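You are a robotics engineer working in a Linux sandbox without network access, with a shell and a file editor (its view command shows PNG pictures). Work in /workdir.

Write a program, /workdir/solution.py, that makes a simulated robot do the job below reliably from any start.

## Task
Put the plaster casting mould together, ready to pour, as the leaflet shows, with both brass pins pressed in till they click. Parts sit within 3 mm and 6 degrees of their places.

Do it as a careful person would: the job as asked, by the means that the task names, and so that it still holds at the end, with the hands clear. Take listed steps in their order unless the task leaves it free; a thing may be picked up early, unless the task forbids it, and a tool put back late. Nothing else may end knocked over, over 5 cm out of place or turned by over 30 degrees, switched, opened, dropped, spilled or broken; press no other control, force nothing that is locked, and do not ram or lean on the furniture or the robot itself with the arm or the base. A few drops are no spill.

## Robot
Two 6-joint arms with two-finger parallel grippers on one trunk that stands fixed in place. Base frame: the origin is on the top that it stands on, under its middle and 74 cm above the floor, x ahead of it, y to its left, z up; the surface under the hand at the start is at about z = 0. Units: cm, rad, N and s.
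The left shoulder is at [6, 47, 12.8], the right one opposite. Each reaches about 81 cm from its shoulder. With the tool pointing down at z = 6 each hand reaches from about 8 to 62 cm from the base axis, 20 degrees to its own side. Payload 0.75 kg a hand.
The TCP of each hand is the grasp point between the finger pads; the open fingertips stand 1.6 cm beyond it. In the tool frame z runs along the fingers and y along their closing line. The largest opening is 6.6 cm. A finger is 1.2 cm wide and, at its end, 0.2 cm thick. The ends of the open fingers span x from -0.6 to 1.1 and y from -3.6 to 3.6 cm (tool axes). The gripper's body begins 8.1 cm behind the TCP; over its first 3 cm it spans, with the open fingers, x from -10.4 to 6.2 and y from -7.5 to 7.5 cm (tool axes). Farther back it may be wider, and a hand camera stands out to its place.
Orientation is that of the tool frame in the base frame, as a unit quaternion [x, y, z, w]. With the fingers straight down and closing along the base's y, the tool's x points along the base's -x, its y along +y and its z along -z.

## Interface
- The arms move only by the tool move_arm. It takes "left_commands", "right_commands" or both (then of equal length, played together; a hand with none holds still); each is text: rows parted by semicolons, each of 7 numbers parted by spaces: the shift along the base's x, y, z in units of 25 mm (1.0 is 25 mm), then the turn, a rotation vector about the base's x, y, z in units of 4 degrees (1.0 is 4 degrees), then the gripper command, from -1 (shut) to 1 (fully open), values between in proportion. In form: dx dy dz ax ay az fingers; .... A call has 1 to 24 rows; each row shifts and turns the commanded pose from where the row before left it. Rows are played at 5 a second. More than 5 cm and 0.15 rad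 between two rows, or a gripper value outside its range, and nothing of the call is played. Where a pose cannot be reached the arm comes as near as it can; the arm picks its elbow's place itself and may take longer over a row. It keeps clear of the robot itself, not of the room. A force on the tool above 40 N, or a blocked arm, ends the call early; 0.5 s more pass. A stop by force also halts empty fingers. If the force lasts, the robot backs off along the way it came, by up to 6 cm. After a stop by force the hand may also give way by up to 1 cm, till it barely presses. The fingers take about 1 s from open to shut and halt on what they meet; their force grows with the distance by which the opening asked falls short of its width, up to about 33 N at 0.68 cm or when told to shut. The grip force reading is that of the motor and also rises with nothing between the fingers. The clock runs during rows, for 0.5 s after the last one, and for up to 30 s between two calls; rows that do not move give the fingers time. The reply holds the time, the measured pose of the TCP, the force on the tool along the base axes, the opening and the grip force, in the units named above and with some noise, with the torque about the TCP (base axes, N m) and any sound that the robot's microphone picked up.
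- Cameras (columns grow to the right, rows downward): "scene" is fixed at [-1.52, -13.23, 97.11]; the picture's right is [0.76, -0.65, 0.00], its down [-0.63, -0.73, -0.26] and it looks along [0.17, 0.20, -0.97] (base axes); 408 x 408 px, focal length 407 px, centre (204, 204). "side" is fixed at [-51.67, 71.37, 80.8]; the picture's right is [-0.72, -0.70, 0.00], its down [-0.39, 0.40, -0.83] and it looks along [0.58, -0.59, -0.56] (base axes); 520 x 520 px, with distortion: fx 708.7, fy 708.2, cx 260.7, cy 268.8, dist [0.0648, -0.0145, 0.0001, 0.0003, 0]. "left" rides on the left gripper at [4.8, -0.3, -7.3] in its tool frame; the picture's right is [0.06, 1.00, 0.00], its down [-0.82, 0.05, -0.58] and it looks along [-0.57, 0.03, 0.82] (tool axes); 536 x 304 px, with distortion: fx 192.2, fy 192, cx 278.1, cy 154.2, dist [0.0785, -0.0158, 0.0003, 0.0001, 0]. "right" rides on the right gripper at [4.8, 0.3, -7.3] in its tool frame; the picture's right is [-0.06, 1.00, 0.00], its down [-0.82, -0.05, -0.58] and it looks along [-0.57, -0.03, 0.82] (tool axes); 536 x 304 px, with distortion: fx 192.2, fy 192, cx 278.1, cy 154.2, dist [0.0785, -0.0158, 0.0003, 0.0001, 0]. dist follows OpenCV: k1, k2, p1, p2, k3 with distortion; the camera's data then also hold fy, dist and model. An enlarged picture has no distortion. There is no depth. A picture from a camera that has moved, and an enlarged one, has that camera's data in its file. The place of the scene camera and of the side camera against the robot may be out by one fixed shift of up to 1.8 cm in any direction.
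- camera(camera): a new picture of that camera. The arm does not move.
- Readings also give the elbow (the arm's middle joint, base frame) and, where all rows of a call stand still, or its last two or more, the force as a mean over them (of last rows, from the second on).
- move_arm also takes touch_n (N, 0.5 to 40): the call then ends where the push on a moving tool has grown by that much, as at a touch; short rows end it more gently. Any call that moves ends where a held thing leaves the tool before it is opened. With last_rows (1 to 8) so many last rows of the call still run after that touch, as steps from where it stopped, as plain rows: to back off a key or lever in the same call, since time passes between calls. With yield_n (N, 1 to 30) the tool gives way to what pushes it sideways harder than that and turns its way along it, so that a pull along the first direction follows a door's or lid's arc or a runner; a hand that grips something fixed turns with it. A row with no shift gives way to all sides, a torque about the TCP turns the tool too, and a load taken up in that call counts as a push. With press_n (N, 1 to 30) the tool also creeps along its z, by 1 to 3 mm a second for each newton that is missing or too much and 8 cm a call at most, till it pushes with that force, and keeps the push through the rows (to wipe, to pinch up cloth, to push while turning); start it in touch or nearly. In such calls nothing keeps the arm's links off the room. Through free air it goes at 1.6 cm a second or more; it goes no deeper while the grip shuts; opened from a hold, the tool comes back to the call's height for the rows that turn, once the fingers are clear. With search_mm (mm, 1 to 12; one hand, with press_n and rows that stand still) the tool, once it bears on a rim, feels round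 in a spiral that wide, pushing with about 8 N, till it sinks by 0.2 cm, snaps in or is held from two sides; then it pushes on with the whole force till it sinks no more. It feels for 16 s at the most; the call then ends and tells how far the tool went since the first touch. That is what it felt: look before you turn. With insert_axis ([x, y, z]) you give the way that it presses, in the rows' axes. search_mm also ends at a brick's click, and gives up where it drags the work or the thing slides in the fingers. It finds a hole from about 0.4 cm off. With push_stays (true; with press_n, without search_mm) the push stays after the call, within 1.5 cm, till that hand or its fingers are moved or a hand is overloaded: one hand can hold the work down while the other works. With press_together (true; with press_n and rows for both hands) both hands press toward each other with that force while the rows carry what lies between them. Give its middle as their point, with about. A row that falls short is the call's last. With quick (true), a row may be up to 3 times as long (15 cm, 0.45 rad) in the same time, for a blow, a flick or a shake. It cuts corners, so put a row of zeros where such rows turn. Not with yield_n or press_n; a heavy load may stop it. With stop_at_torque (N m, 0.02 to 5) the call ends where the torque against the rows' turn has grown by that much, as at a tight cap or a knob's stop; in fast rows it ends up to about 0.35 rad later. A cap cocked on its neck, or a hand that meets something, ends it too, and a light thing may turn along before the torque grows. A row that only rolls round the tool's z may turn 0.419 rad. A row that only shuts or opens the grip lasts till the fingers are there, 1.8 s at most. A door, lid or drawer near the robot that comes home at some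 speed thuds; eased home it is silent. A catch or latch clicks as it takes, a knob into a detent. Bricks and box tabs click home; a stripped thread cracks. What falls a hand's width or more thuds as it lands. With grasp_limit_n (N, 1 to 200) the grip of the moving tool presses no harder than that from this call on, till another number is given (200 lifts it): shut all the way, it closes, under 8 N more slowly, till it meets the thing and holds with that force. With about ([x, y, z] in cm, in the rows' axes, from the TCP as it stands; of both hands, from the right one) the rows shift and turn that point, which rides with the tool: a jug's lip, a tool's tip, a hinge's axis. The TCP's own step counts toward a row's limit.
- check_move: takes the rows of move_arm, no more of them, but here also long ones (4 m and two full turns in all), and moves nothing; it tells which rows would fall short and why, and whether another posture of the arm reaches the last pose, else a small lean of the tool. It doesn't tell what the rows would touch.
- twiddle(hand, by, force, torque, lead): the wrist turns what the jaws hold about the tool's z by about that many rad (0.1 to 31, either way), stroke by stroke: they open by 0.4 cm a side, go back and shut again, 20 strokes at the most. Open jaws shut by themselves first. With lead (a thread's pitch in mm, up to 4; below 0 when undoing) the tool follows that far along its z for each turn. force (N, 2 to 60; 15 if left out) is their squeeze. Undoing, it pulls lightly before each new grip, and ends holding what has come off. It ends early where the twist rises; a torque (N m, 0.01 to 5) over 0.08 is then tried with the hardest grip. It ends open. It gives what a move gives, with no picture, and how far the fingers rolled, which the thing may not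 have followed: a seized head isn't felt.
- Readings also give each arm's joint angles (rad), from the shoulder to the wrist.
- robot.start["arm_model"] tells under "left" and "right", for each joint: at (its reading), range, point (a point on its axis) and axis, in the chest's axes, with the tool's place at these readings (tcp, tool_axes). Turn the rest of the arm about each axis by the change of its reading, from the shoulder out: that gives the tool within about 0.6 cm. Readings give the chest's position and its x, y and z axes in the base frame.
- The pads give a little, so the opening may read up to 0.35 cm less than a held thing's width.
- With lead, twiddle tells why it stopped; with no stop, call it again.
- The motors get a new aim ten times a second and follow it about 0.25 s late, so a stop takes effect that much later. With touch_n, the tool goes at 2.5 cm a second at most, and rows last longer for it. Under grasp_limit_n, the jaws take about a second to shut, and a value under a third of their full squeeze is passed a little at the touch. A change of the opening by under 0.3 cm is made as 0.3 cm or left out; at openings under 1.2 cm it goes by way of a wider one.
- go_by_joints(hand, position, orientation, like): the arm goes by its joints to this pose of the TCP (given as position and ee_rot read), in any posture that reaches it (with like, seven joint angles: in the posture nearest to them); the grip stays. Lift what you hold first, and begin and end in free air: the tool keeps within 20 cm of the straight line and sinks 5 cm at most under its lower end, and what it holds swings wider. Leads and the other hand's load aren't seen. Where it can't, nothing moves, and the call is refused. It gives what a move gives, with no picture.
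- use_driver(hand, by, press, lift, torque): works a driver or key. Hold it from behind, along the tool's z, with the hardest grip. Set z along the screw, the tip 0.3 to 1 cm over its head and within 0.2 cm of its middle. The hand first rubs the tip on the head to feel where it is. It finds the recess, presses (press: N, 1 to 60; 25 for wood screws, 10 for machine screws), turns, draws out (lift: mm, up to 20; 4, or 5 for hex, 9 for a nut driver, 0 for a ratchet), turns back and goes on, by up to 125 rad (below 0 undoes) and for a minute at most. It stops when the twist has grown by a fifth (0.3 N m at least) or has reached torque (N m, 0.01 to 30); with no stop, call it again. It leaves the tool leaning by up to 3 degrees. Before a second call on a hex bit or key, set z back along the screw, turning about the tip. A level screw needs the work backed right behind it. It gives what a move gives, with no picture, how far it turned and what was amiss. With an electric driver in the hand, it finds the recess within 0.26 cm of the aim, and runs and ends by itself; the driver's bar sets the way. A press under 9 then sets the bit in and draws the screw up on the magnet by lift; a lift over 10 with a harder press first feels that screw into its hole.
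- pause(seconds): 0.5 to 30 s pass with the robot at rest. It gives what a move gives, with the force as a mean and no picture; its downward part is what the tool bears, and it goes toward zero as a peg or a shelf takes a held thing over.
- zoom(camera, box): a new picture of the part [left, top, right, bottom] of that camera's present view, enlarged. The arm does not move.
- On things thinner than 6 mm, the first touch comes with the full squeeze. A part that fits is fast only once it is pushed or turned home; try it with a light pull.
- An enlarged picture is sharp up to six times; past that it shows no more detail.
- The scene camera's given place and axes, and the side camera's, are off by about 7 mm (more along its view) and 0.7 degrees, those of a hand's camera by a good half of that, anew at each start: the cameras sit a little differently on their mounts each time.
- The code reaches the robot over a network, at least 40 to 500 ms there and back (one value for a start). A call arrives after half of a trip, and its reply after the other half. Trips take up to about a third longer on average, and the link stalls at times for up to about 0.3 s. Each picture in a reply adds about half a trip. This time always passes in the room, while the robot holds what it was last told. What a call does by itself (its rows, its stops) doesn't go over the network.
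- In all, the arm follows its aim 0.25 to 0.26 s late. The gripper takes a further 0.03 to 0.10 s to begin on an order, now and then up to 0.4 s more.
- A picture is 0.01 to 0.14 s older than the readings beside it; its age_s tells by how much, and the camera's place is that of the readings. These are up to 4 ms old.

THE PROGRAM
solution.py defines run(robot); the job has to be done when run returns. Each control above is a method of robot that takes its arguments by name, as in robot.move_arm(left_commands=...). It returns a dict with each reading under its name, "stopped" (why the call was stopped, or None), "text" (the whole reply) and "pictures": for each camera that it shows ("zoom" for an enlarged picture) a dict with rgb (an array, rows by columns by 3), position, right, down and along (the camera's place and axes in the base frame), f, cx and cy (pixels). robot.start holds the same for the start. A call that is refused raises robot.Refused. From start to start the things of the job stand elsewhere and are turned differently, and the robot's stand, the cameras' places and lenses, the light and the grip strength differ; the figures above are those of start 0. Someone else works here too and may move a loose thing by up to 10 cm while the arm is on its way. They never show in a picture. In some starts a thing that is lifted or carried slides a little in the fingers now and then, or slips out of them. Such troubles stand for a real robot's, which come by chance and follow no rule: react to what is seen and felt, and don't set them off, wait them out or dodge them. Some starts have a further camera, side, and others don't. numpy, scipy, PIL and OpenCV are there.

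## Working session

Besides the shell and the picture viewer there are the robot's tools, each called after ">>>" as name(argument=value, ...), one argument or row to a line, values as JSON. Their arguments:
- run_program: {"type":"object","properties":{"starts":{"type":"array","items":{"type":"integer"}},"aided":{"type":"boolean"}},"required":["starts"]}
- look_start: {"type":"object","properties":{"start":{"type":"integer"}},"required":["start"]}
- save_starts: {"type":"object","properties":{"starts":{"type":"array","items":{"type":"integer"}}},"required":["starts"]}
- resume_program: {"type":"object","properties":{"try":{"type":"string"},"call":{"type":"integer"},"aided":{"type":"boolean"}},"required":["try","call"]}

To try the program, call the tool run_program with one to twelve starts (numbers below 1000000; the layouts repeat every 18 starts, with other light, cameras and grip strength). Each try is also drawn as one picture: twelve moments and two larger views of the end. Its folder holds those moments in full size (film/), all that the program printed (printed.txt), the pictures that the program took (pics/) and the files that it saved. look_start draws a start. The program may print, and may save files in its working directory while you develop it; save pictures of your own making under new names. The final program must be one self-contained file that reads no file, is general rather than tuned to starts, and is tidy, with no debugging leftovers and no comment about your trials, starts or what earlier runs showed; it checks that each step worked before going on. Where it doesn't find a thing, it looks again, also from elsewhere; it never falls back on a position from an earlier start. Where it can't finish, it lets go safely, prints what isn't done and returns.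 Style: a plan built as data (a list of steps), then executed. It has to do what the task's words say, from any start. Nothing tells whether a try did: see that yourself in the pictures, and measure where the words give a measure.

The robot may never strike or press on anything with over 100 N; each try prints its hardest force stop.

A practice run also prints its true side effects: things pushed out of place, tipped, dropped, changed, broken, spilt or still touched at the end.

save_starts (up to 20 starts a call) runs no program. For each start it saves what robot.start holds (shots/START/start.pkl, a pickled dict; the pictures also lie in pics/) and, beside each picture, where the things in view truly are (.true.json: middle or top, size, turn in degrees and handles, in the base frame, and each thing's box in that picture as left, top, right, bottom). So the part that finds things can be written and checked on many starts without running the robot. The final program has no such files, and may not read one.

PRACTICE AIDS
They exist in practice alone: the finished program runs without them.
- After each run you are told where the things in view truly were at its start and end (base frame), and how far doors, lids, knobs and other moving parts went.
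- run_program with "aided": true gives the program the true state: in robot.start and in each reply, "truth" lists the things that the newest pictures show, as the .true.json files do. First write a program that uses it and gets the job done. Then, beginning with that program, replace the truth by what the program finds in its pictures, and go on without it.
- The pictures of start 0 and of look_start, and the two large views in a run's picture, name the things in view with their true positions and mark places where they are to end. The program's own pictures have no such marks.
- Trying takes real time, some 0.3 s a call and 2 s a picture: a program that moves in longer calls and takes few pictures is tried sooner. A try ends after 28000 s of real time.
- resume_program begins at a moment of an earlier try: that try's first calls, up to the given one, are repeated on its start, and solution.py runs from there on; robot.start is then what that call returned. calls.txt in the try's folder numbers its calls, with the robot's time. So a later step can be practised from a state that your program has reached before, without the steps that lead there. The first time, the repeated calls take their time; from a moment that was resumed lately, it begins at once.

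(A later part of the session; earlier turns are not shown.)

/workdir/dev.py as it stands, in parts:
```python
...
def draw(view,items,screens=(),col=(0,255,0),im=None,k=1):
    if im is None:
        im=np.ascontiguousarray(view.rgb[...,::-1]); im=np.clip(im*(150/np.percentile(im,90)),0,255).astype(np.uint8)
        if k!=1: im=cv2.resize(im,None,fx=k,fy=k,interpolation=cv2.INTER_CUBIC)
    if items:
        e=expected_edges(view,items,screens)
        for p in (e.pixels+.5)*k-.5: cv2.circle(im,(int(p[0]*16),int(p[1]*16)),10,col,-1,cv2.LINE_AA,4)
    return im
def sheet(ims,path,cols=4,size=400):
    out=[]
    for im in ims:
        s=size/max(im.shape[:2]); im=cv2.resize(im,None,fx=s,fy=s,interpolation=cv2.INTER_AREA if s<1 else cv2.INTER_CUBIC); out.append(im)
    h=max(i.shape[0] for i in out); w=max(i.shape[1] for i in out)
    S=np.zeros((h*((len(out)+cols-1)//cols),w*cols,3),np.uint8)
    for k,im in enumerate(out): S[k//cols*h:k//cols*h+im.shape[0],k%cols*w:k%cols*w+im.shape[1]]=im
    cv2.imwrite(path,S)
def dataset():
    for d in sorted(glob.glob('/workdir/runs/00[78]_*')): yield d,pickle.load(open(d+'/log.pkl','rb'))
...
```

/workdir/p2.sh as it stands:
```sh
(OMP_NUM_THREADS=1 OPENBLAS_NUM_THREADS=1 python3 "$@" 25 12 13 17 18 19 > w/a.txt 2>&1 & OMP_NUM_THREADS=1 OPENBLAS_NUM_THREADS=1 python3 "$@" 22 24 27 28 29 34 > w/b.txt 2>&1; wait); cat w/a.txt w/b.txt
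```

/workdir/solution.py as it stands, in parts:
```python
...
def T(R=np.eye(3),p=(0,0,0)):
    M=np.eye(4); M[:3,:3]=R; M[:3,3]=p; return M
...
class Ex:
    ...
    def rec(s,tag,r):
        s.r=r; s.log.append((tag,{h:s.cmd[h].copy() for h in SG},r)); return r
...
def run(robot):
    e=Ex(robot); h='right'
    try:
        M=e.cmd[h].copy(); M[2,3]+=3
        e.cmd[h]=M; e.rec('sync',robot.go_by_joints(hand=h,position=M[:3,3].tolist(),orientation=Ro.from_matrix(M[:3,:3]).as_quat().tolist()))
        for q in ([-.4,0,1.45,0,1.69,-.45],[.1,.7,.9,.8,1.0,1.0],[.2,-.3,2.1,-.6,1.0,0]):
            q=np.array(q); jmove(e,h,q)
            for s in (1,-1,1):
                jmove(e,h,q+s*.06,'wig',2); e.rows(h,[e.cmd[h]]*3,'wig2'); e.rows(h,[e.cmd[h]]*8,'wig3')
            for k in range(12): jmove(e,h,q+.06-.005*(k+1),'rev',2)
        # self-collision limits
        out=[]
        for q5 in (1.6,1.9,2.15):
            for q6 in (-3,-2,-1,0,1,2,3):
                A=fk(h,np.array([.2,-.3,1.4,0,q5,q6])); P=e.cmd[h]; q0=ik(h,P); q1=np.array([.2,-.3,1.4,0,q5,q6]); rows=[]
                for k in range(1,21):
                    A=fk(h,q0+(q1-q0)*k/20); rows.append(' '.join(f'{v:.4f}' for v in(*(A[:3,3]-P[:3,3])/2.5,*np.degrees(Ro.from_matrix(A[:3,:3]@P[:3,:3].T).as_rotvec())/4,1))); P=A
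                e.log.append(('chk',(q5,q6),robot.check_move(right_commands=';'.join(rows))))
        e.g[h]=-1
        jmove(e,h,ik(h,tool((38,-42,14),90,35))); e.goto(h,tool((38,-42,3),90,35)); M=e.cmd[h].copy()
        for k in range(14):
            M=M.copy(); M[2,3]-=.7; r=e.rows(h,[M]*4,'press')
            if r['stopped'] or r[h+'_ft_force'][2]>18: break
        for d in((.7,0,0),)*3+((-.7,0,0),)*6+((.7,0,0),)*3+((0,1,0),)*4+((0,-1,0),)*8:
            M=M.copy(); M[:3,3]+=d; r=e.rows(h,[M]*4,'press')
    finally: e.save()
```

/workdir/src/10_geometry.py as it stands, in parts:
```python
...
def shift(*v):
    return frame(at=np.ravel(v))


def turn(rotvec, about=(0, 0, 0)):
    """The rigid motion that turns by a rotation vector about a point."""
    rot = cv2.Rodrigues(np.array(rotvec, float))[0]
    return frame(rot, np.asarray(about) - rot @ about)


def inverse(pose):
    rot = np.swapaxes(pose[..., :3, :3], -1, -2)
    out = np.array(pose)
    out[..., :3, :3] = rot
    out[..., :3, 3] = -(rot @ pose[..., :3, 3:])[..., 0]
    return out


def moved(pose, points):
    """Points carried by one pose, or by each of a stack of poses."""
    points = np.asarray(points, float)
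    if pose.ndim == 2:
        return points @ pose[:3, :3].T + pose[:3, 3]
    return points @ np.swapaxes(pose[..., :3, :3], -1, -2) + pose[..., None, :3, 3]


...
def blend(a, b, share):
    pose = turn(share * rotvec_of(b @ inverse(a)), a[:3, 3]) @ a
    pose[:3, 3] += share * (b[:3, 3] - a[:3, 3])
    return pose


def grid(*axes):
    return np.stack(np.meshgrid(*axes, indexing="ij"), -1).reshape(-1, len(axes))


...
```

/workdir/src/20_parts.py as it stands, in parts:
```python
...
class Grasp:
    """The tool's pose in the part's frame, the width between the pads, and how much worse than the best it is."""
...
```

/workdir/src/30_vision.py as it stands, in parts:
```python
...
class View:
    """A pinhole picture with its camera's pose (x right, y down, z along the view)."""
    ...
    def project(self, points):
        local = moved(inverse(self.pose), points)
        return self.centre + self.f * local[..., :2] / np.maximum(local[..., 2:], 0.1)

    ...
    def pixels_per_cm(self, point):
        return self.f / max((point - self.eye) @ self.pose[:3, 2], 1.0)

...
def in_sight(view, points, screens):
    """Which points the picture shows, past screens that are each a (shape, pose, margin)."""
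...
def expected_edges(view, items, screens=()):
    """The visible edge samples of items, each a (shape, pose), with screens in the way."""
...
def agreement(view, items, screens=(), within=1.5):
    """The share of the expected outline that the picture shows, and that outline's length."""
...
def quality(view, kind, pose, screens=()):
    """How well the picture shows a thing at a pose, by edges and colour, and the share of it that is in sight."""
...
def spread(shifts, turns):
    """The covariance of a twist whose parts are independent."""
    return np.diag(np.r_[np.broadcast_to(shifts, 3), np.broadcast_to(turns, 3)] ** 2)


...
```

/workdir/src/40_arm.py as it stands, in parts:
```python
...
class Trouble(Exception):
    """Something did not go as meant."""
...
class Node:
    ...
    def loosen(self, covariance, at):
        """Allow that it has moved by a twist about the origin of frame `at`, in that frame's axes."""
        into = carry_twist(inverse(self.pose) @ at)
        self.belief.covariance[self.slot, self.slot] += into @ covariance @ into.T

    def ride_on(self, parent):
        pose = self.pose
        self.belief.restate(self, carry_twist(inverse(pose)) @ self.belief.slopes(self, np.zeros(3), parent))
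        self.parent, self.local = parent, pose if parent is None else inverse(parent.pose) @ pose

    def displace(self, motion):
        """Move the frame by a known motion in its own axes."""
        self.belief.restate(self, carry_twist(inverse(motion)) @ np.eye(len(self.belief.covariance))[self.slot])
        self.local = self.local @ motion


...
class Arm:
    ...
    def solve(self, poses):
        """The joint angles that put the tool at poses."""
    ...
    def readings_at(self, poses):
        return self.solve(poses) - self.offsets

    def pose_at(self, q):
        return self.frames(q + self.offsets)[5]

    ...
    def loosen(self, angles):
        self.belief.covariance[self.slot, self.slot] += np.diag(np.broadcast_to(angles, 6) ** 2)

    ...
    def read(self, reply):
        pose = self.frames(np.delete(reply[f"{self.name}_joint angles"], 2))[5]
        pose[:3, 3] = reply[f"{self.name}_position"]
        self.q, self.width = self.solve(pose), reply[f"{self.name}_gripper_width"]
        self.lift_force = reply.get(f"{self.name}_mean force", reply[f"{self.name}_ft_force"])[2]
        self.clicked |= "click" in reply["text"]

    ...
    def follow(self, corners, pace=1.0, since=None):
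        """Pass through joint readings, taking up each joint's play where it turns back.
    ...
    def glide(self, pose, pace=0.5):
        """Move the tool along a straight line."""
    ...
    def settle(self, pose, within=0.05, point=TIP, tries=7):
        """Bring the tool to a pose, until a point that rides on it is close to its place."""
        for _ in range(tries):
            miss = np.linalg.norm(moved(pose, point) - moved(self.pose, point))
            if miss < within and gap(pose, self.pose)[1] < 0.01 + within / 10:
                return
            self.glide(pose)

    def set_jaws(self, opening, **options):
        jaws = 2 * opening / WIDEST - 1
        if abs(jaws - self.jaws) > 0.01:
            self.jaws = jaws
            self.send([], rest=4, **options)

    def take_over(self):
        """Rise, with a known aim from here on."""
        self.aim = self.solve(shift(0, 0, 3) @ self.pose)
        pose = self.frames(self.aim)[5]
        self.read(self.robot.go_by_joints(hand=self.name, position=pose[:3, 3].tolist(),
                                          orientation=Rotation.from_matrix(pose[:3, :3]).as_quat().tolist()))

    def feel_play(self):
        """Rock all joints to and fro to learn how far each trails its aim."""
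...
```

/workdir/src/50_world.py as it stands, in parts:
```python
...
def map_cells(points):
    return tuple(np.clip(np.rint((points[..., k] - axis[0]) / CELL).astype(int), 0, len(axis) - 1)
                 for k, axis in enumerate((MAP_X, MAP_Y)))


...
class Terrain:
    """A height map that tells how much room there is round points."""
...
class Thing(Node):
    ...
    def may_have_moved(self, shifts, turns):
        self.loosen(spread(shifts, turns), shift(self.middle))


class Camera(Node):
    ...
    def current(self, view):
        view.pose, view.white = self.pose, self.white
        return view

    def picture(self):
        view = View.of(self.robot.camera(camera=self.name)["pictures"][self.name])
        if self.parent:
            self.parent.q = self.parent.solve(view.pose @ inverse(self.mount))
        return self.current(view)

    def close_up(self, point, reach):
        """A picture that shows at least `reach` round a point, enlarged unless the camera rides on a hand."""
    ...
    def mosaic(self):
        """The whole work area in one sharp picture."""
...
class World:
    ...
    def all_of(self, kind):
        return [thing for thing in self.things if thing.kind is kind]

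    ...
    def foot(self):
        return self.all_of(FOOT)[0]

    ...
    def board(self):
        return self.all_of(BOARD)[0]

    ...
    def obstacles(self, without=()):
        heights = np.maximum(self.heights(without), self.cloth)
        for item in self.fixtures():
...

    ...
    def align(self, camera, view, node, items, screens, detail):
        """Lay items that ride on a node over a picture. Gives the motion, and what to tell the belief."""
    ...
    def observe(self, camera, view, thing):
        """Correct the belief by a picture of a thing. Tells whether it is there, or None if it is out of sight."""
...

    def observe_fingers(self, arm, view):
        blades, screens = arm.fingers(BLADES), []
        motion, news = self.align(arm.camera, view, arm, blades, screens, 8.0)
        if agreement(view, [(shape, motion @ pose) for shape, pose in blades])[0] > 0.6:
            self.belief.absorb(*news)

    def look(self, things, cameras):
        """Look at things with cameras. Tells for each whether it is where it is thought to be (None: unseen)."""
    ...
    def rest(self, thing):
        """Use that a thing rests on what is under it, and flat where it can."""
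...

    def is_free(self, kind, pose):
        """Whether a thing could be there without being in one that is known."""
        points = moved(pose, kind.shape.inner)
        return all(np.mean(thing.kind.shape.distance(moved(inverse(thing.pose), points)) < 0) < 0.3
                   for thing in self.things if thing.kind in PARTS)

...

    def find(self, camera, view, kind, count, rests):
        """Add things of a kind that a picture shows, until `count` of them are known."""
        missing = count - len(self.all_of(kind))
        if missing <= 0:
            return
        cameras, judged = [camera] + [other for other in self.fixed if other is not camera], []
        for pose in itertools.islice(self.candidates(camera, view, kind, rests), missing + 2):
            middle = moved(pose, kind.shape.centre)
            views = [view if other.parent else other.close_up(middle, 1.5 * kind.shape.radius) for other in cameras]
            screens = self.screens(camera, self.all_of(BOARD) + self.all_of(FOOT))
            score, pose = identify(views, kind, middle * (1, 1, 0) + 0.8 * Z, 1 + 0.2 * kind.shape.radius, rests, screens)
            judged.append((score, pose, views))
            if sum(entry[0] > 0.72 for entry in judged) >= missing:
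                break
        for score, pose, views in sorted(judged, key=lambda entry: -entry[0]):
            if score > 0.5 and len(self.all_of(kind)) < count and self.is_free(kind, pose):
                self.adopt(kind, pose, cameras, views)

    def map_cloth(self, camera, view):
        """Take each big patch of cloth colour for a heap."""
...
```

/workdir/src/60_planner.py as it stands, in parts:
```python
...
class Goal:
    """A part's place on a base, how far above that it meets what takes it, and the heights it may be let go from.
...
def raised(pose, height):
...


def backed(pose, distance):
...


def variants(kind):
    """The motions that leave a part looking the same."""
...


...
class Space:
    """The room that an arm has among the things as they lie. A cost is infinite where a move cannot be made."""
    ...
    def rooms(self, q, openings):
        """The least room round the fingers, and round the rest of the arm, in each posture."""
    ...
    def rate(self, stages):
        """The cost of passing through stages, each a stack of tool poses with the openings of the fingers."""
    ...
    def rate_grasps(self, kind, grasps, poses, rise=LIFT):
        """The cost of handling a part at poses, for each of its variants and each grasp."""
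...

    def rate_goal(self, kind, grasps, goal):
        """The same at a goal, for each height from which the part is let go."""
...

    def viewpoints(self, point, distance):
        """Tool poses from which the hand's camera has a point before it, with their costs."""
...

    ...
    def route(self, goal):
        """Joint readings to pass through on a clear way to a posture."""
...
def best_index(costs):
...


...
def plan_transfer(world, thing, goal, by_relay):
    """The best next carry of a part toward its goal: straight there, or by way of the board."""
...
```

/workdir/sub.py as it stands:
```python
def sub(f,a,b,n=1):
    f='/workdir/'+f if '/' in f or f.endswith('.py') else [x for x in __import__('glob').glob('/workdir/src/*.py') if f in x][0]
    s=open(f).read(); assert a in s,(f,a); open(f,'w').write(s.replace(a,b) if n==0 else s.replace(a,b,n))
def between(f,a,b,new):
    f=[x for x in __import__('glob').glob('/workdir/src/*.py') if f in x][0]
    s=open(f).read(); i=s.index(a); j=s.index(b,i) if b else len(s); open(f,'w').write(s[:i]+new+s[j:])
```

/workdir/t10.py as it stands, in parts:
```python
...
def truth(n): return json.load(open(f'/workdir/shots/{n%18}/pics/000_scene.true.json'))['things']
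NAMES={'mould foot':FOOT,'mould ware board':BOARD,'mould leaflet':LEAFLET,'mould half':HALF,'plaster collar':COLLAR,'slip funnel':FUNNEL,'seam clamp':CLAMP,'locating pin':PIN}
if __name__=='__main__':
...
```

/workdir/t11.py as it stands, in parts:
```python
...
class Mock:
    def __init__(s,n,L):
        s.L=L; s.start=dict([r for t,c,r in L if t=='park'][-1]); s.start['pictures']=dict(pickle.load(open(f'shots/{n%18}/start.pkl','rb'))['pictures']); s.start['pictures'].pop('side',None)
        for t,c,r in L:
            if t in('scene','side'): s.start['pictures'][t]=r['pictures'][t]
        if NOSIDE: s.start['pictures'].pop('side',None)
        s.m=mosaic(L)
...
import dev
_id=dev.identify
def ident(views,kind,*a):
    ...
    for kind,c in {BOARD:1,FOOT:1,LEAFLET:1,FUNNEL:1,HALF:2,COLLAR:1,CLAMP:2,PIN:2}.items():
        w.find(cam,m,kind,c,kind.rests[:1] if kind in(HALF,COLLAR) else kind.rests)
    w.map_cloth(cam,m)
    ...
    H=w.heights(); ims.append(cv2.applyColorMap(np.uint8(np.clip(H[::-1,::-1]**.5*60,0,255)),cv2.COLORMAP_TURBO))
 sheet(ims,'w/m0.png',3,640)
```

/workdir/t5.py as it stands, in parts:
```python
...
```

```bash
cd /workdir; cat > src/70_skills.py <<'E'


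# ------------------------------------------------------------------ what the hands do

WANTED = {BOARD: 1, FOOT: 1, LEAFLET: 1, FUNNEL: 1, HALF: 2, COLLAR: 1, CLAMP: 2, PIN: 2}
NUDGES = 0.12 * np.array([(0, 0, 0), (0, 0, 0), (1, 1, 0), (-1, -1, 0), (1, -1, 0), (-1, 1, 0)])


class Worker:
    def __init__(self, robot):
        self.world = World(robot)

    def space(self, arm, without=()):
        return Space(arm, Terrain(self.world.obstacles(without)))

    # -------------------------------------------------------------- getting about

    def park(self, arm):
        if np.abs(arm.q - PARKED).max() > 0.2:
            arm.follow(self.space(arm).route(PARKED))

    def travel(self, arm, pose):
        for other in self.world.arms:
            if other is not arm:
                self.park(other)
        arm.follow(self.space(arm).route(arm.readings_at(pose)))

    def get_ready(self):
        """Take both arms up and aside, and learn the play of their joints."""
        for arm in self.world.arms:
            arm.take_over()
            aside = np.r_[arm.q[0], PARKED[1:5], arm.q[5]]
            arm.follow([aside, PARKED])
            arm.feel_play()

    def calibrate(self, arm):
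        """Learn an arm's errors by looking at the foot from postures that differ."""
        world, postures = self.world, []
        for opening, distance in ((WIDEST, 28), (3.5, 24), (1.5, 22), (5.0, 20)):
            poses, costs = self.space(arm).viewpoints(world.foot.middle, distance)
            for q in postures:
                costs += 4 * np.exp(-np.linalg.norm((arm.readings_at(poses) - q) * (2, 2, 2, 1, 1, 0.7), axis=1))
            if not np.isfinite(costs.min()):
                continue
            self.travel(arm, poses[costs.argmin()])
            arm.set_jaws(opening)
            postures.append(arm.q)
            view = arm.camera.picture()
            world.observe_fingers(arm, view)
            if not world.observe(arm.camera, view, world.foot):
                raise Trouble(f"the {arm.name} hand does not see the foot")
            world.review(arm.camera, view)
        arm.calibrated = True

    # -------------------------------------------------------------- looking for things

    def hand_views(self):
        """Pictures from the hands, first of the places that the camera overhead cannot see."""
        world, scene = self.world, self.world.fixed[0]
        spots = moved(world.board.pose, grid(np.arange(-42, 43, 1.5), np.arange(-21, 22, 1.5), [1.5]))
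        spots = spots[world.obstacles()[map_cells(spots)] < 2]
        unseen = np.where(in_sight(scene.current(scene.lens), spots, world.screens(scene)), 0.05, 1.0)
        near = np.linalg.norm(spots[:, None] - spots, axis=2) < 9
        for _ in range(10):
            spot, options = spots[np.argmax(near @ unseen)], []
            for arm in [arm for arm in world.arms if arm.held is None]:
                poses, costs = self.space(arm).viewpoints(spot, 26)
                for pose in poses[costs < min(costs.min() + 1.5, 6)]:
                    lens = View(arm.camera.lens.rgb, pose @ arm.camera.local, arm.camera.lens.f, arm.camera.lens.centre)
                    seen = np.linalg.norm(spots - lens.eye, axis=1) < 36
                    seen[seen] = in_sight(lens, spots[seen], [(*thing.item, 0.5) for thing in world.things
                                                              if thing.kind is not BOARD])
                    options.append((unseen @ seen, arm, pose, seen))
            unseen[np.linalg.norm(spots - spot, axis=1) < 9] *= 0.5
            if options:
                _, arm, pose, seen = max(options, key=lambda option: option[0])
                unseen[seen] *= 0.03
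                self.travel(arm, pose)
                arm.set_jaws(WIDEST)
                yield arm.camera, arm.camera.picture()

    def survey(self):
        """Bring what is known of all things up to date with the fixed cameras."""
        world = self.world
        for arm in world.arms:
            self.park(arm)
        for camera in world.fixed:
            view = camera.mosaic()
            world.review(camera, view)
            for kind, count in WANTED.items():
                world.find(camera, view, kind, count)
            if camera is world.fixed[0] and camera.white is not None:
                world.map_cloth(camera, view)
            if not world.missing():
                break
        if {BOARD, FOOT} & set(world.missing()):
            raise Trouble("the foot on its board is not to be seen")

    def search(self, kinds):
        """Look with the hands for things that the fixed cameras do not show."""
        for camera, view in self.hand_views():
            self.world.review(camera, view)
            for kind in self.world.missing():
                self.world.find(camera, view, kind, WANTED[kind])
            if not set(kinds) & set(self.world.missing()):
                return

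    # -------------------------------------------------------------- picking up

    def confirm(self, arm, thing):
        """Look closely at a thing that is about to be taken."""
        world, view = self.world, arm.camera.picture()
        world.observe_fingers(arm, view)
        thing.may_have_moved(0.05, 0.02)
        if not world.observe(arm.camera, view, thing):
            world.forget(thing)
            world.find(arm.camera, view, thing.kind, WANTED[thing.kind])
            raise Trouble(f"the {thing.kind.name} is not where it was thought to be")
        world.review(arm.camera, view, without=[thing])

    def pick(self, thing, transfer):
        """Take a part and lift it. Does nothing if a close look shows that the grasp has to be chosen anew."""
        arm, grasp, kind = transfer.arm, transfer.grasp, thing.kind
        thing.displace(transfer.variant)

        def cost():
            return self.space(arm, [thing]).rate_grasps(kind, [grasp], thing.pose)[0, 0]

        planned = cost()
        self.travel(arm, backed(thing.pose @ grasp.pose, STAND_OFF))
        arm.set_jaws(WIDEST)
        self.confirm(arm, thing)
        if cost() > planned + 1.5:
            self.world.rest(thing)
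            return
        arm.set_jaws(grasp.opening)
        arm.settle(backed(thing.pose @ grasp.pose, 2.2), within=0.15)
        if self.world.look([thing], [arm.camera]) == [False]:
            raise Trouble(f"the {kind.name} has gone from under the hand")
        arm.settle(backed(thing.pose @ grasp.pose, 1.2), within=0.08)
        arm.settle(thing.pose @ grasp.pose, within=0.08, tries=3)
        arm.set_jaws(0)
        if not -0.5 < arm.width - grasp.width < 0.35:
            arm.set_jaws(grasp.opening)
            raise Trouble(f"the fingers did not get the {kind.name}")
        arm.held, arm.grasp, thing.goal = thing, grasp, None
        thing.ride_on(arm)
        thing.loosen(spread((0.05, 0.2, 0.05), (0.06, 0.04, 0.06)), arm.pose @ shift(TIP))
        arm.glide(raised(arm.pose, LIFT), pace=0.3)
        self.check_hold(arm)

    def check_hold(self, arm, view=None):
        """See how the part lies in the fingers, and that it is still there."""
        thing, world = arm.held, self.world
        if abs(arm.width - arm.grasp.width + 0.1) < 0.45:
            view = view or arm.camera.picture()
            for slide, tilt in ((0.06, 0.025), (0.3, 0.12), (0.6, 0.3)):
                thing.loosen(spread((slide, slide / 4, slide), (tilt / 2, tilt, tilt / 3)), arm.pose @ shift(TIP))
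                if world.observe(arm.camera, view, thing):
                    return
        else:
            world.forget(thing)
            arm.held = None
        raise Trouble(f"the {thing.kind.name} has slipped in the {arm.name} hand")

    # -------------------------------------------------------------- putting down

    def lower(self, arm, depth, give):
        """Go straight down by `depth`, or till a click, or till the tool lags by `give`. Tells how far it went."""
        start, wanted, arm.clicked = arm.pose, arm.q, False
        for down in np.arange(0.25, depth + give + 0.25, 0.25):
            since, wanted = wanted, arm.readings_at(raised(start, -down))
            arm.follow([wanted], since=since)
            gone = moved(start, TIP)[2] - moved(arm.pose, TIP)[2]
            if gone >= depth or down - gone > give or arm.clicked:
                break
        return gone

    def sight(self, arm, goal, cameras):
        """Look at the held part and at what is to take it."""
        world, view = self.world, arm.camera.picture()
        self.check_hold(arm, view)
        if world.observe(arm.camera, view, goal.base) is False and goal.base.kind is FOOT:
            raise Trouble("the foot is not where it was thought to be")
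        for thing in world.things:
            if thing.parent is goal.base:
                world.observe(arm.camera, view, thing)
        world.look([arm.held, goal.base, *goal.bearers], cameras)

    def put(self, arm, goal):
        """Bring the held part over its place, lower it in, let go and draw back."""
        world, thing = self.world, arm.held
        kind, hold = thing.kind, Grasp(inverse(thing.local), arm.grasp.width, 0)
        costs = self.space(arm).rate_goal(kind, [hold], goal)[..., 0]
        if not np.isfinite(costs.min()):
            raise Trouble(f"the {kind.name} cannot be put there as it is held")
        drop, variant = best_index(costs)
        drop = goal.drops[drop]
        thing.displace(inverse(variants(kind)[variant]))

        def line_up(height, within, nudge=0):
            pose = shift(height * Z + nudge) @ goal.pose @ inverse(thing.local)
            arm.settle(pose, within, point=thing.local[:3, 3])

        self.travel(arm, raised(goal.pose, goal.rise) @ inverse(thing.local))
        goal.base.may_have_moved((0.03, 0.03, 0.003), (0.0005, 0.0005, 0.004))
        self.sight(arm, goal, world.fixed)
        for nudge in NUDGES:
            line_up(goal.entry + 0.8, 0.1)
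            self.sight(arm, goal, [])
            line_up(goal.entry + 0.3, 0.04, nudge)
            height = goal.entry + 0.3
            height -= self.lower(arm, height - drop + 0.6 * (drop == 0), give=0.6)
            if height < max(drop + 0.3, goal.entry - 0.8, 0.4):
                break
            arm.glide(raised(arm.pose, 1.0), pace=0.2)
        else:
            raise Trouble(f"the {kind.name} does not go in")
        self.let_go(arm, goal.base)
        thing.goal = goal
        self.inspect(arm, thing)

    def let_go(self, arm, base):
        thing, arm.held = arm.held, None
        arm.set_jaws(arm.grasp.opening)
        thing.ride_on(base)
        arm.glide(backed(arm.pose, 2), pace=0.2)
        arm.glide(backed(arm.pose, STAND_OFF - 2))

    def inspect(self, arm, thing):
        """See where a part has come to rest after the hand has left it."""
        world, goal = self.world, thing.goal
        arm.set_jaws(WIDEST if self.space(arm).rooms(arm.q, np.array(WIDEST))[0] > 0.5 else arm.width)
        view = arm.camera.picture()
        world.observe(arm.camera, view, goal.base)
        thing.may_have_moved((0.1, 0.1, 0.15), 0.03)
        if not world.refit(arm.camera, view, thing, [thing.pose, goal.pose, blend(thing.pose, goal.pose, 0.5)]):
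            raise Trouble(f"the {thing.kind.name} has not stayed where it was put")
        world.look([thing], world.fixed)

    def press(self, thing, give):
        """Push a part home from above with the shut fingertips. Tells whether it clicked."""
        world = self.world
        top = Z * thing.kind.shape.corners[:, 2].max()
        turns = np.array([turn(Z * heading) @ turn((roll, pitch, 0)) @ DOWN for heading, roll, pitch in
                          grid(np.arange(0, 360, 15), np.arange(-15, 16, 5), np.arange(-35, 36, 5)) * DEG])
        touches = TIP + np.outer(np.clip(-turns[:, 2, 0] * 4, -0.4, 0.4), X)
        tools = np.array([shift(moved(thing.pose, top)) @ tool @ shift(-touch) for tool, touch in zip(turns, touches)])
        travel = (thing.pose - thing.goal.pose)[2, 3]
        costs = np.array([self.space(arm, [thing]).rate([(raised(tools, up), 0.0) for up in (0, -travel, 1.5, 3.5)])
                          for arm in world.arms]) + 25 * (1 + turns[:, 2, 2])
        costs += 0.5 * np.array([[np.abs(arm.q - PARKED).max() < 0.2] for arm in world.arms])
        if not np.isfinite(costs.min()):
            raise Trouble(f"no hand can press on the {thing.kind.name}")
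        hand, k = best_index(costs)
        arm = world.arms[hand]

        def over(height):
            return shift(moved(thing.pose, top) + height * Z) @ turns[k] @ shift(-touches[k])

        self.travel(arm, over(3.5))
        world.look([thing.goal.base, thing], [arm.camera])
        arm.set_jaws(0)
        arm.settle(over(0.3), within=0.06, point=touches[k])
        self.lower(arm, travel + 0.9, give)
        arm.glide(over(1.0), pace=0.2)
        arm.glide(over(3.5))
        self.inspect(arm, thing)
        return arm.clicked
E
cat > src/80_main.py <<'E'


# ------------------------------------------------------------------ the job

@dataclass(eq=False)
class Step:
    """One part to fit. `place` is its pose on the foot, `entry` how far above that it meets what takes it."""
    name: str
    kind: Kind
    place: np.ndarray
    entry: float
    drops: tuple = (0.0,)
    rests_on: Kind = FOOT
    clicks: bool = False


def on_foot(x, y, z, heading=0.0):
    return turn(Z * heading) @ shift(x, y, FOOT_TOP + z)


PLAN = [
    Step("first pin", PIN, on_foot(PIN_SPACING, 0, -2.0), entry=2.0, drops=(0.5, 1.0), clicks=True),
    Step("second pin", PIN, on_foot(-PIN_SPACING, 0, -2.0), entry=2.0, drops=(0.5, 1.0), clicks=True),
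    Step("first half", HALF, on_foot(0, 0, 0), entry=2.0),
    Step("second half", HALF, on_foot(0, 0, 0, np.pi), entry=2.0),
    Step("first clamp", CLAMP, on_foot(0, 5.2, 1.75), entry=3.25, drops=(0.0, 0.8, 1.6, 2.4), rests_on=HALF),
    Step("second clamp", CLAMP, on_foot(0, -5.2, 1.75), entry=3.25, drops=(0.0, 0.8, 1.6, 2.4), rests_on=HALF),
    Step("collar", COLLAR, on_foot(0, 0, 9.55), entry=0.65, rests_on=HALF),
    Step("funnel", FUNNEL, on_foot(0, 0, 10.95), entry=1.8, rests_on=COLLAR),
]


class Job:
    def __init__(self, robot):
        self.worker = Worker(robot)
        self.world, self.clicked = self.worker.world, set()

    def fitted(self, step):
        return next((thing for thing in self.world.things if thing.goal and thing.goal.place is step.place), None)

    def goal(self, step):
        bearers = tuple(thing for thing in self.world.all_of(step.rests_on) if thing.goal)
        return Goal(self.world.foot, step.place, step.entry, step.drops, bearers)

    def bring(self, step):
        world, worker = self.world, self.worker
        goal = self.goal(step)
        loose = [thing for thing in world.all_of(step.kind) if thing.parent is not world.foot]
        if not loose:
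            worker.search([step.kind])
            return
        for by_relay in (False, True):
            transfer, thing = min(((plan_transfer(world, thing, goal, by_relay), thing) for thing in loose),
                                  key=lambda option: option[0].cost)
            if transfer.cost < 1.5 * RELAY_COST:
                break
        if not np.isfinite(transfer.cost):
            raise Trouble(f"no way was found to bring the {step.name}")
        worker.pick(thing, transfer)
        if transfer.arm.held:
            worker.put(transfer.arm, transfer.goal)
            if transfer.goal is not goal:
                thing.goal = None
                thing.ride_on(None)
                world.rest(thing)

    def do(self, step):
        for _ in range(6):
            if self.fitted(step):
                break
            self.bring(step)
        thing = self.fitted(step)
        if step.clicks or (thing.pose - thing.goal.pose)[2, 3] > 0.2 and step.kind is CLAMP:
            self.worker.press(thing, 2.2 if step.clicks else 1.0)


def run(robot):
    job = Job(robot)
    job.worker.get_ready()
    job.worker.survey()
    for arm in job.world.arms[::-1]:
        job.worker.calibrate(arm)
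    if job.world.missing():
        job.worker.search(job.world.missing())
    for step in PLAN:
        job.do(step)
    for arm in job.world.arms:
        job.worker.park(arm)
E
python3 - <<'E'
from sub import *
sub('50_','''    def observe_fingers(self''','''    def refit(self, camera, view, thing, poses):
        """Observe a thing that may be at any of some poses, starting from the one that the picture bears out best."""
        screens, local, scores = self.screens(camera, [thing]), thing.local, []
        guesses = [local @ inverse(thing.pose) @ pose for pose in poses]
        for thing.local in guesses:
            motion, _ = self.align(camera, view, thing, [thing.item], screens, thing.kind.detail)
            scores.append(0 if motion is None else quality(view, thing.kind, motion @ thing.pose, screens)[0])
        thing.local = guesses[np.argmax(scores)]
        return self.observe(camera, view, thing)

    def review(self, camera, view, without=()):
        """Observe all that a picture shows well, and forget loose parts that it shows to be gone."""
        for thing in list(self.things):
            sharp = camera.current(view).pixels_per_cm(thing.middle) > 0.7 * thing.kind.detail
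            if sharp and thing not in without and thing.kind is not LEAFLET and thing.parent not in self.arms:
                if self.observe(camera, view, thing) is False and thing.kind in PARTS and not camera.parent:
                    self.forget(thing)

    def observe_fingers(self''')
sub('50_','''    def is_free(self''','''    def missing(self):
        return [kind for kind, count in WANTED.items() if len(self.all_of(kind)) < count]

    def forget(self, thing):
        self.things.remove(thing)

    def is_free(self''')
sub('50_','''    def find(self, camera, view, kind, count, rests):''','''    def find(self, camera, view, kind, count):''')
sub('50_','''        cameras, judged =''','''        rests = kind.rests[:1] if kind in (HALF, COLLAR) else kind.rests
        cameras, judged =''')
sub('t11.py','w.find(cam,m,kind,c,kind.rests[:1] if kind in(HALF,COLLAR) else kind.rests)','w.find(cam,m,kind,c)')
E
cat > devlog.py <<'E'


# ================================================================== practice logging (not in the final program)
import time as _time, pickle as _pickle, traceback as _tb, os as _os
np.set_printoptions(precision=2, suppress=True, linewidth=200)
_LOG = open("log.txt", "w"); _S = dict(n=0, t=0.0, img=0, depth=0, w=None, truth={}); _REC = []
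def _log(*a):
    print(f"{_S['n']:4d} {_S['t']:6.1f} " + "  " * _S['depth'] + " ".join(str(x) for x in a), file=_LOG, flush=True)
def _short(a):
    if isinstance(a, Thing): return f"{a.kind.name}@{np.round(a.middle, 1)}"
    if isinstance(a, (Arm, Camera, Kind)) or type(a).__name__ == "Step": return a.name
    if isinstance(a, Transfer):
        return f"T(cost {a.cost:.1f} {a.arm.name} lean {np.degrees(np.arccos(-a.grasp.pose[2, 2])):.0f} w{a.grasp.width} to {a.goal.base.kind.name}{np.round(a.goal.pose[:3, 3], 1)})"
    if isinstance(a, Goal): return f"G({a.base.kind.name}{np.round(a.pose[:3, 3], 2)})"
    if isinstance(a, np.ndarray) and a.shape == (4, 4): return f"P({np.round(a[:3, 3], 1)} z{np.round(a[:3, 2], 2)} x{np.round(a[:3, 0], 2)})"
    if isinstance(a, View): return "view"
    if isinstance(a, float): return f"{a:.2f}"
    if isinstance(a, (list, tuple)): return "[" + ",".join(_short(x) for x in a) + "]"
    return str(a)
def _trace(cls, name):
    f = getattr(cls, name)
    def g(self, *a, **k):
        _log(">", name, *map(_short, a)); _S['depth'] += 1
        try: r = f(self, *a, **k)
        except Trouble as e:
            if not getattr(e, "told", 0): _log("TROUBLE", e); e.told = 1; _S.setdefault("troubles", []).append(f"{_S['n']}:{e}")
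            raise
        finally: _S['depth'] -= 1
        if r is not None: _log("<", name, _short(r))
        return r
    setattr(cls, name, g)
for _c, _ns in ((Worker, "park travel calibrate survey search pick put lower press inspect let_go recover set_down"), (Job, "do"), (World, "forget")):
    for _n in _ns.split():
        if hasattr(_c, _n): _trace(_c, _n)
def _overlay(view, items, old, screens, text, name):
    c = np.vstack([moved(p, s.corners) for s, p in items]); px = view.project(c)
    lo, hi = np.clip(px.min(0), 0, view.size), np.clip(px.max(0), 0, view.size); m = 0.3 * (hi - lo).max() + 15
    k = 420 / min((hi - lo).max() + 2 * m, view.size.max()); v = view.cut(lo - m, hi + m, k)
    im = np.ascontiguousarray(v.rgb[..., ::-1]); im = np.clip(im * (190 / max(np.percentile(im, 97), 60)), 0, 255).astype(np.uint8)
    for it, col, r in ((old, (0, 0, 255), 8), (items, (0, 255, 0), 12)):
        for p in expected_edges(v, it, screens).pixels: cv2.circle(im, (int(p[0] * 16), int(p[1] * 16)), r, col, -1, cv2.LINE_AA, 4)
    cv2.putText(im, text, (3, 14), 0, 0.45, (0, 255, 255), 1, cv2.LINE_AA)
    _S['img'] += 1; cv2.imwrite(f"o{_S['img']:04d}_{name}.jpg", im, [cv2.IMWRITE_JPEG_QUALITY, 88])
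_align, _observe, _ofing, _adopt, _identify = World.align, World.observe, World.observe_fingers, World.adopt, identify
def _al(self, camera, view, node, items, screens, detail):
    r = _align(self, camera, view, node, items, screens, detail); _S['al'] = (r, items, screens, view.pose); return r
def _ob(self, camera, view, thing, *a, **k):
    _S['al'] = None; r = _observe(self, camera, view, thing, *a, **k)
    if _S['al'] and _S['al'][0][0] is not None:
        (motion, news), items, screens, view.pose = _S['al']; q, seen = quality(view, thing.kind, motion @ items[0][1], screens)
        text = f"{camera.name} {thing.kind.name} {r} q{q:.2f} seen{seen:.2f} d{news[2] @ np.linalg.solve(news[1], news[2]):.0f}"
        if seen > 0.15 and (thing.kind is not BOARD or not camera.parent):
            _overlay(view, [(s, motion @ p) for s, p in items], items, screens, f"{_S['img'] + 1} c{_S['n']} " + text, thing.kind.name)
        _log(f"o{_S['img']}", text, "mm", np.round(news[2][:3] * 10, 1), "deg", np.round(np.degrees(news[2][3:]), 1), "sd", np.round(np.sqrt(np.diag(news[3]))[:3] * 10, 1))
    return r
def _of(self, arm, view):
    _ofing(self, arm, view); (motion, news), items, screens, view.pose = _S['al']; new = [(s, motion @ p) for s, p in items]
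    text = f"fingers {agreement(view, new)[0]:.2f} w{arm.width:.2f}"; _overlay(view, new, items, screens, f"{_S['img'] + 1} " + text, "fingers")
    _log(f"o{_S['img']}", text, np.round(news[2][:3] * 10, 1), "offsets", np.round(arm.offsets * 1000))
def _ad(self, kind, pose, *a):
    t = _adopt(self, kind, pose, *a); _log("adopt", _short(t), f"tilt {np.degrees(np.arccos(t.pose[2, 2])):.0f}"); return t
def identify(views, kind, spot, *a):
    r = _identify(views, kind, spot, *a); _log("identify", kind.name, np.round(spot, 1), f"{r[0]:.2f}"); return r
World.align, World.observe, World.observe_fingers, World.adopt = _al, _ob, _of, _ad
_settle, _follow, _set_jaws, _init = Arm.settle, Arm.follow, Arm.set_jaws, World.__init__
def _se(self, pose, within=0.05, point=TIP, **k):
    n = _S['n']; _settle(self, pose, within, point, **k)
    _log(f"settle {_S['n'] - n} calls miss mm", np.round(10 * (moved(self.pose, point) - moved(pose, point)), 1), f"{np.degrees(gap(pose, self.pose)[1]):.1f}deg")
def _fo(self, corners, pace=1.0, since=None):
    _follow(self, corners, pace, since)
    if since is not None: _log("step miss mm", np.round(10 * (moved(self.pose, TIP) - moved(self.pose_at(corners[-1]), TIP)), 1), f"tip z {moved(self.pose, TIP)[2]:.2f} F {_S['F'][self.name]} w {self.width}", "CLICK" * self.clicked)
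def _sj(self, opening, **k):
    _set_jaws(self, opening, **k); _log(f"jaws {opening:.2f} -> {self.width}")
def _in(self, robot): _init(self, robot); _S['w'] = self
Arm.settle, Arm.follow, Arm.set_jaws, World.__init__ = _se, _fo, _sj, _in
class _Tap:
    def __init__(s, robot): s.r, s.start, s.Refused = robot, robot.start, robot.Refused; s.keep("start", {}, robot.start)
    def keep(s, name, k, r):
        r = dict(r); r["pictures"] = {c: {**p, "rgb": cv2.imencode(".png", p["rgb"])[1]} for c, p in r.get("pictures", {}).items()}; _REC.append((name, k, r))
    def __getattr__(s, name):
        def call(**k):
            r = getattr(s.r, name)(**k); _S['n'] += 1; _S['t'] = r.get("time", _S['t']); s.keep(name, k, r)
            if "left_ft_force" in r: _S['F'] = {h: np.round(r.get(h + "_mean force", r[h + "_ft_force"]), 0) for h in ("left", "right")}
            odd = [l for l in r["text"].splitlines() if name not in ("camera", "zoom") and not l.startswith(("time", "left", "right", "chest", "stops so far", "truth"))]
            if odd: _log("TEXT", " | ".join(odd)[:300])
            return r
        return call
_run = run
def run(robot):
    t0 = _time.process_time()
    try: _run(_Tap(robot))
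    except Exception: _log(_tb.format_exc()); print(_tb.format_exc()[-700:])
    finally:
        _pickle.dump(_REC, open("rec.pkl", "wb")); w = _S['w']
        for t in w.things: _log("END", _short(t), np.round(t.local[:3, 3], 2) if t.parent else "")
        print(f"calls {_S['n']} t {_S['t']:.0f} cpu {_time.process_time() - t0:.0f}", _S.get("troubles", [])[:8])
E
cat > build.sh <<'E'
#!/bin/sh
# sh build.sh [final]
cd /workdir
if [ "$1" = final ]; then cat src/*.py > solution.py; else cat src/*.py devlog.py > solution.py; fi
python3 -c "import ast;ast.parse(open('solution.py').read())" && wc -l solution.py
E
sh build.sh
cat > t13.py <<'E'
# dump mock worlds for planner tests
from t11 import *
import t11
for d,L in dataset():
    n=int(d.split('start')[1])
    if str(n) not in sys.argv: continue
    t11.LOG=[]; w=World(Mock(n,L)); cam=w.fixed[0]; m=cam.mosaic()
    for kind,c in WANTED.items(): w.find(cam,m,kind,c)
    w.map_cloth(cam,m)
    off=np.array([t for t in truth(n) if t['name']=='mould foot'][0]['centre'])-w.foot.middle; off[2]=0
    pickle.dump(([(t.kind.name,shift(off)@t.pose) for t in w.things],w.cloth,w.arms[0].robot.start),open(f'w/world{n}.pkl','wb')); print(n,len(w.things))
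E
sh p2.sh t13.py
```

```text
1912 solution.py
25 7
12 8
13 11
17 6
Traceback (most recent call last):
  File "/workdir/t13.py", line 9, in <module>
    w.map_cloth(cam,m)
    ~~~~~~~~~~~^^^^^^^
  File "/workdir/src/50_world.py", line 338, in map_cloth
    cloth = sample(camera.current(view).likeness(CLOTH_TINT), view.project(points)) > 0.5
                   ~~~~~~~~~~~~~~~~~~~~~~~~~~~~~^^^^^^^^^^^^
  File "/workdir/src/30_vision.py", line 78, in likeness
    logs = np.log((cv2.GaussianBlur(self.rgb.astype(np.float32), (0, 0), 0.8) + 3) / (self.white + 3))
                                                                                      ~~~~~~~~~~~^~~
TypeError: unsupported operand type(s) for +: 'NoneType' and 'int'
22 9
24 9
27 7
28 7
29 9
34 9
```

```bash
cd /workdir; cat > t14.py <<'E'
from t11 import *
import t11,dev
t11.NOSIDE=True
ims=[]
for d,L in dataset():
    n=int(d.split('start')[1])
    t11.LOG=[]; w=World(Mock(n,L)); cam=w.fixed[0]; m=cam.mosaic()
    w.find(cam,m,FOOT,1)
    off=np.array([t for t in truth(n) if t['name']=='mould foot'][0]['centre'])-w.foot.middle; off[2]=0
    for t in truth(n):
        if t['name']!='mould half': continue
        c=np.array(t['centre'])-off; v=cam.close_up(c,12)
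        s,P=_id([v],HALF,c*(1,1,0)+.8*Z,2.5,HALF.rests[:1],[]) if 0 else t11._id([v],HALF,c*(1,1,0)+.8*Z,2.5,HALF.rests[:1],[])
        im=draw(v,[(HALF.shape,P)]); cv2.putText(im,f"{n} t{t['tilt']} {s:.2f} e{agreement(v,[(HALF.shape,P)])[0]:.2f}",(3,20),0,.7,(0,255,255),2); ims.append(im)
sheet(ims,'w/m0.png',6,330)
E
python3 t14.py
```

```text
(no output)
```

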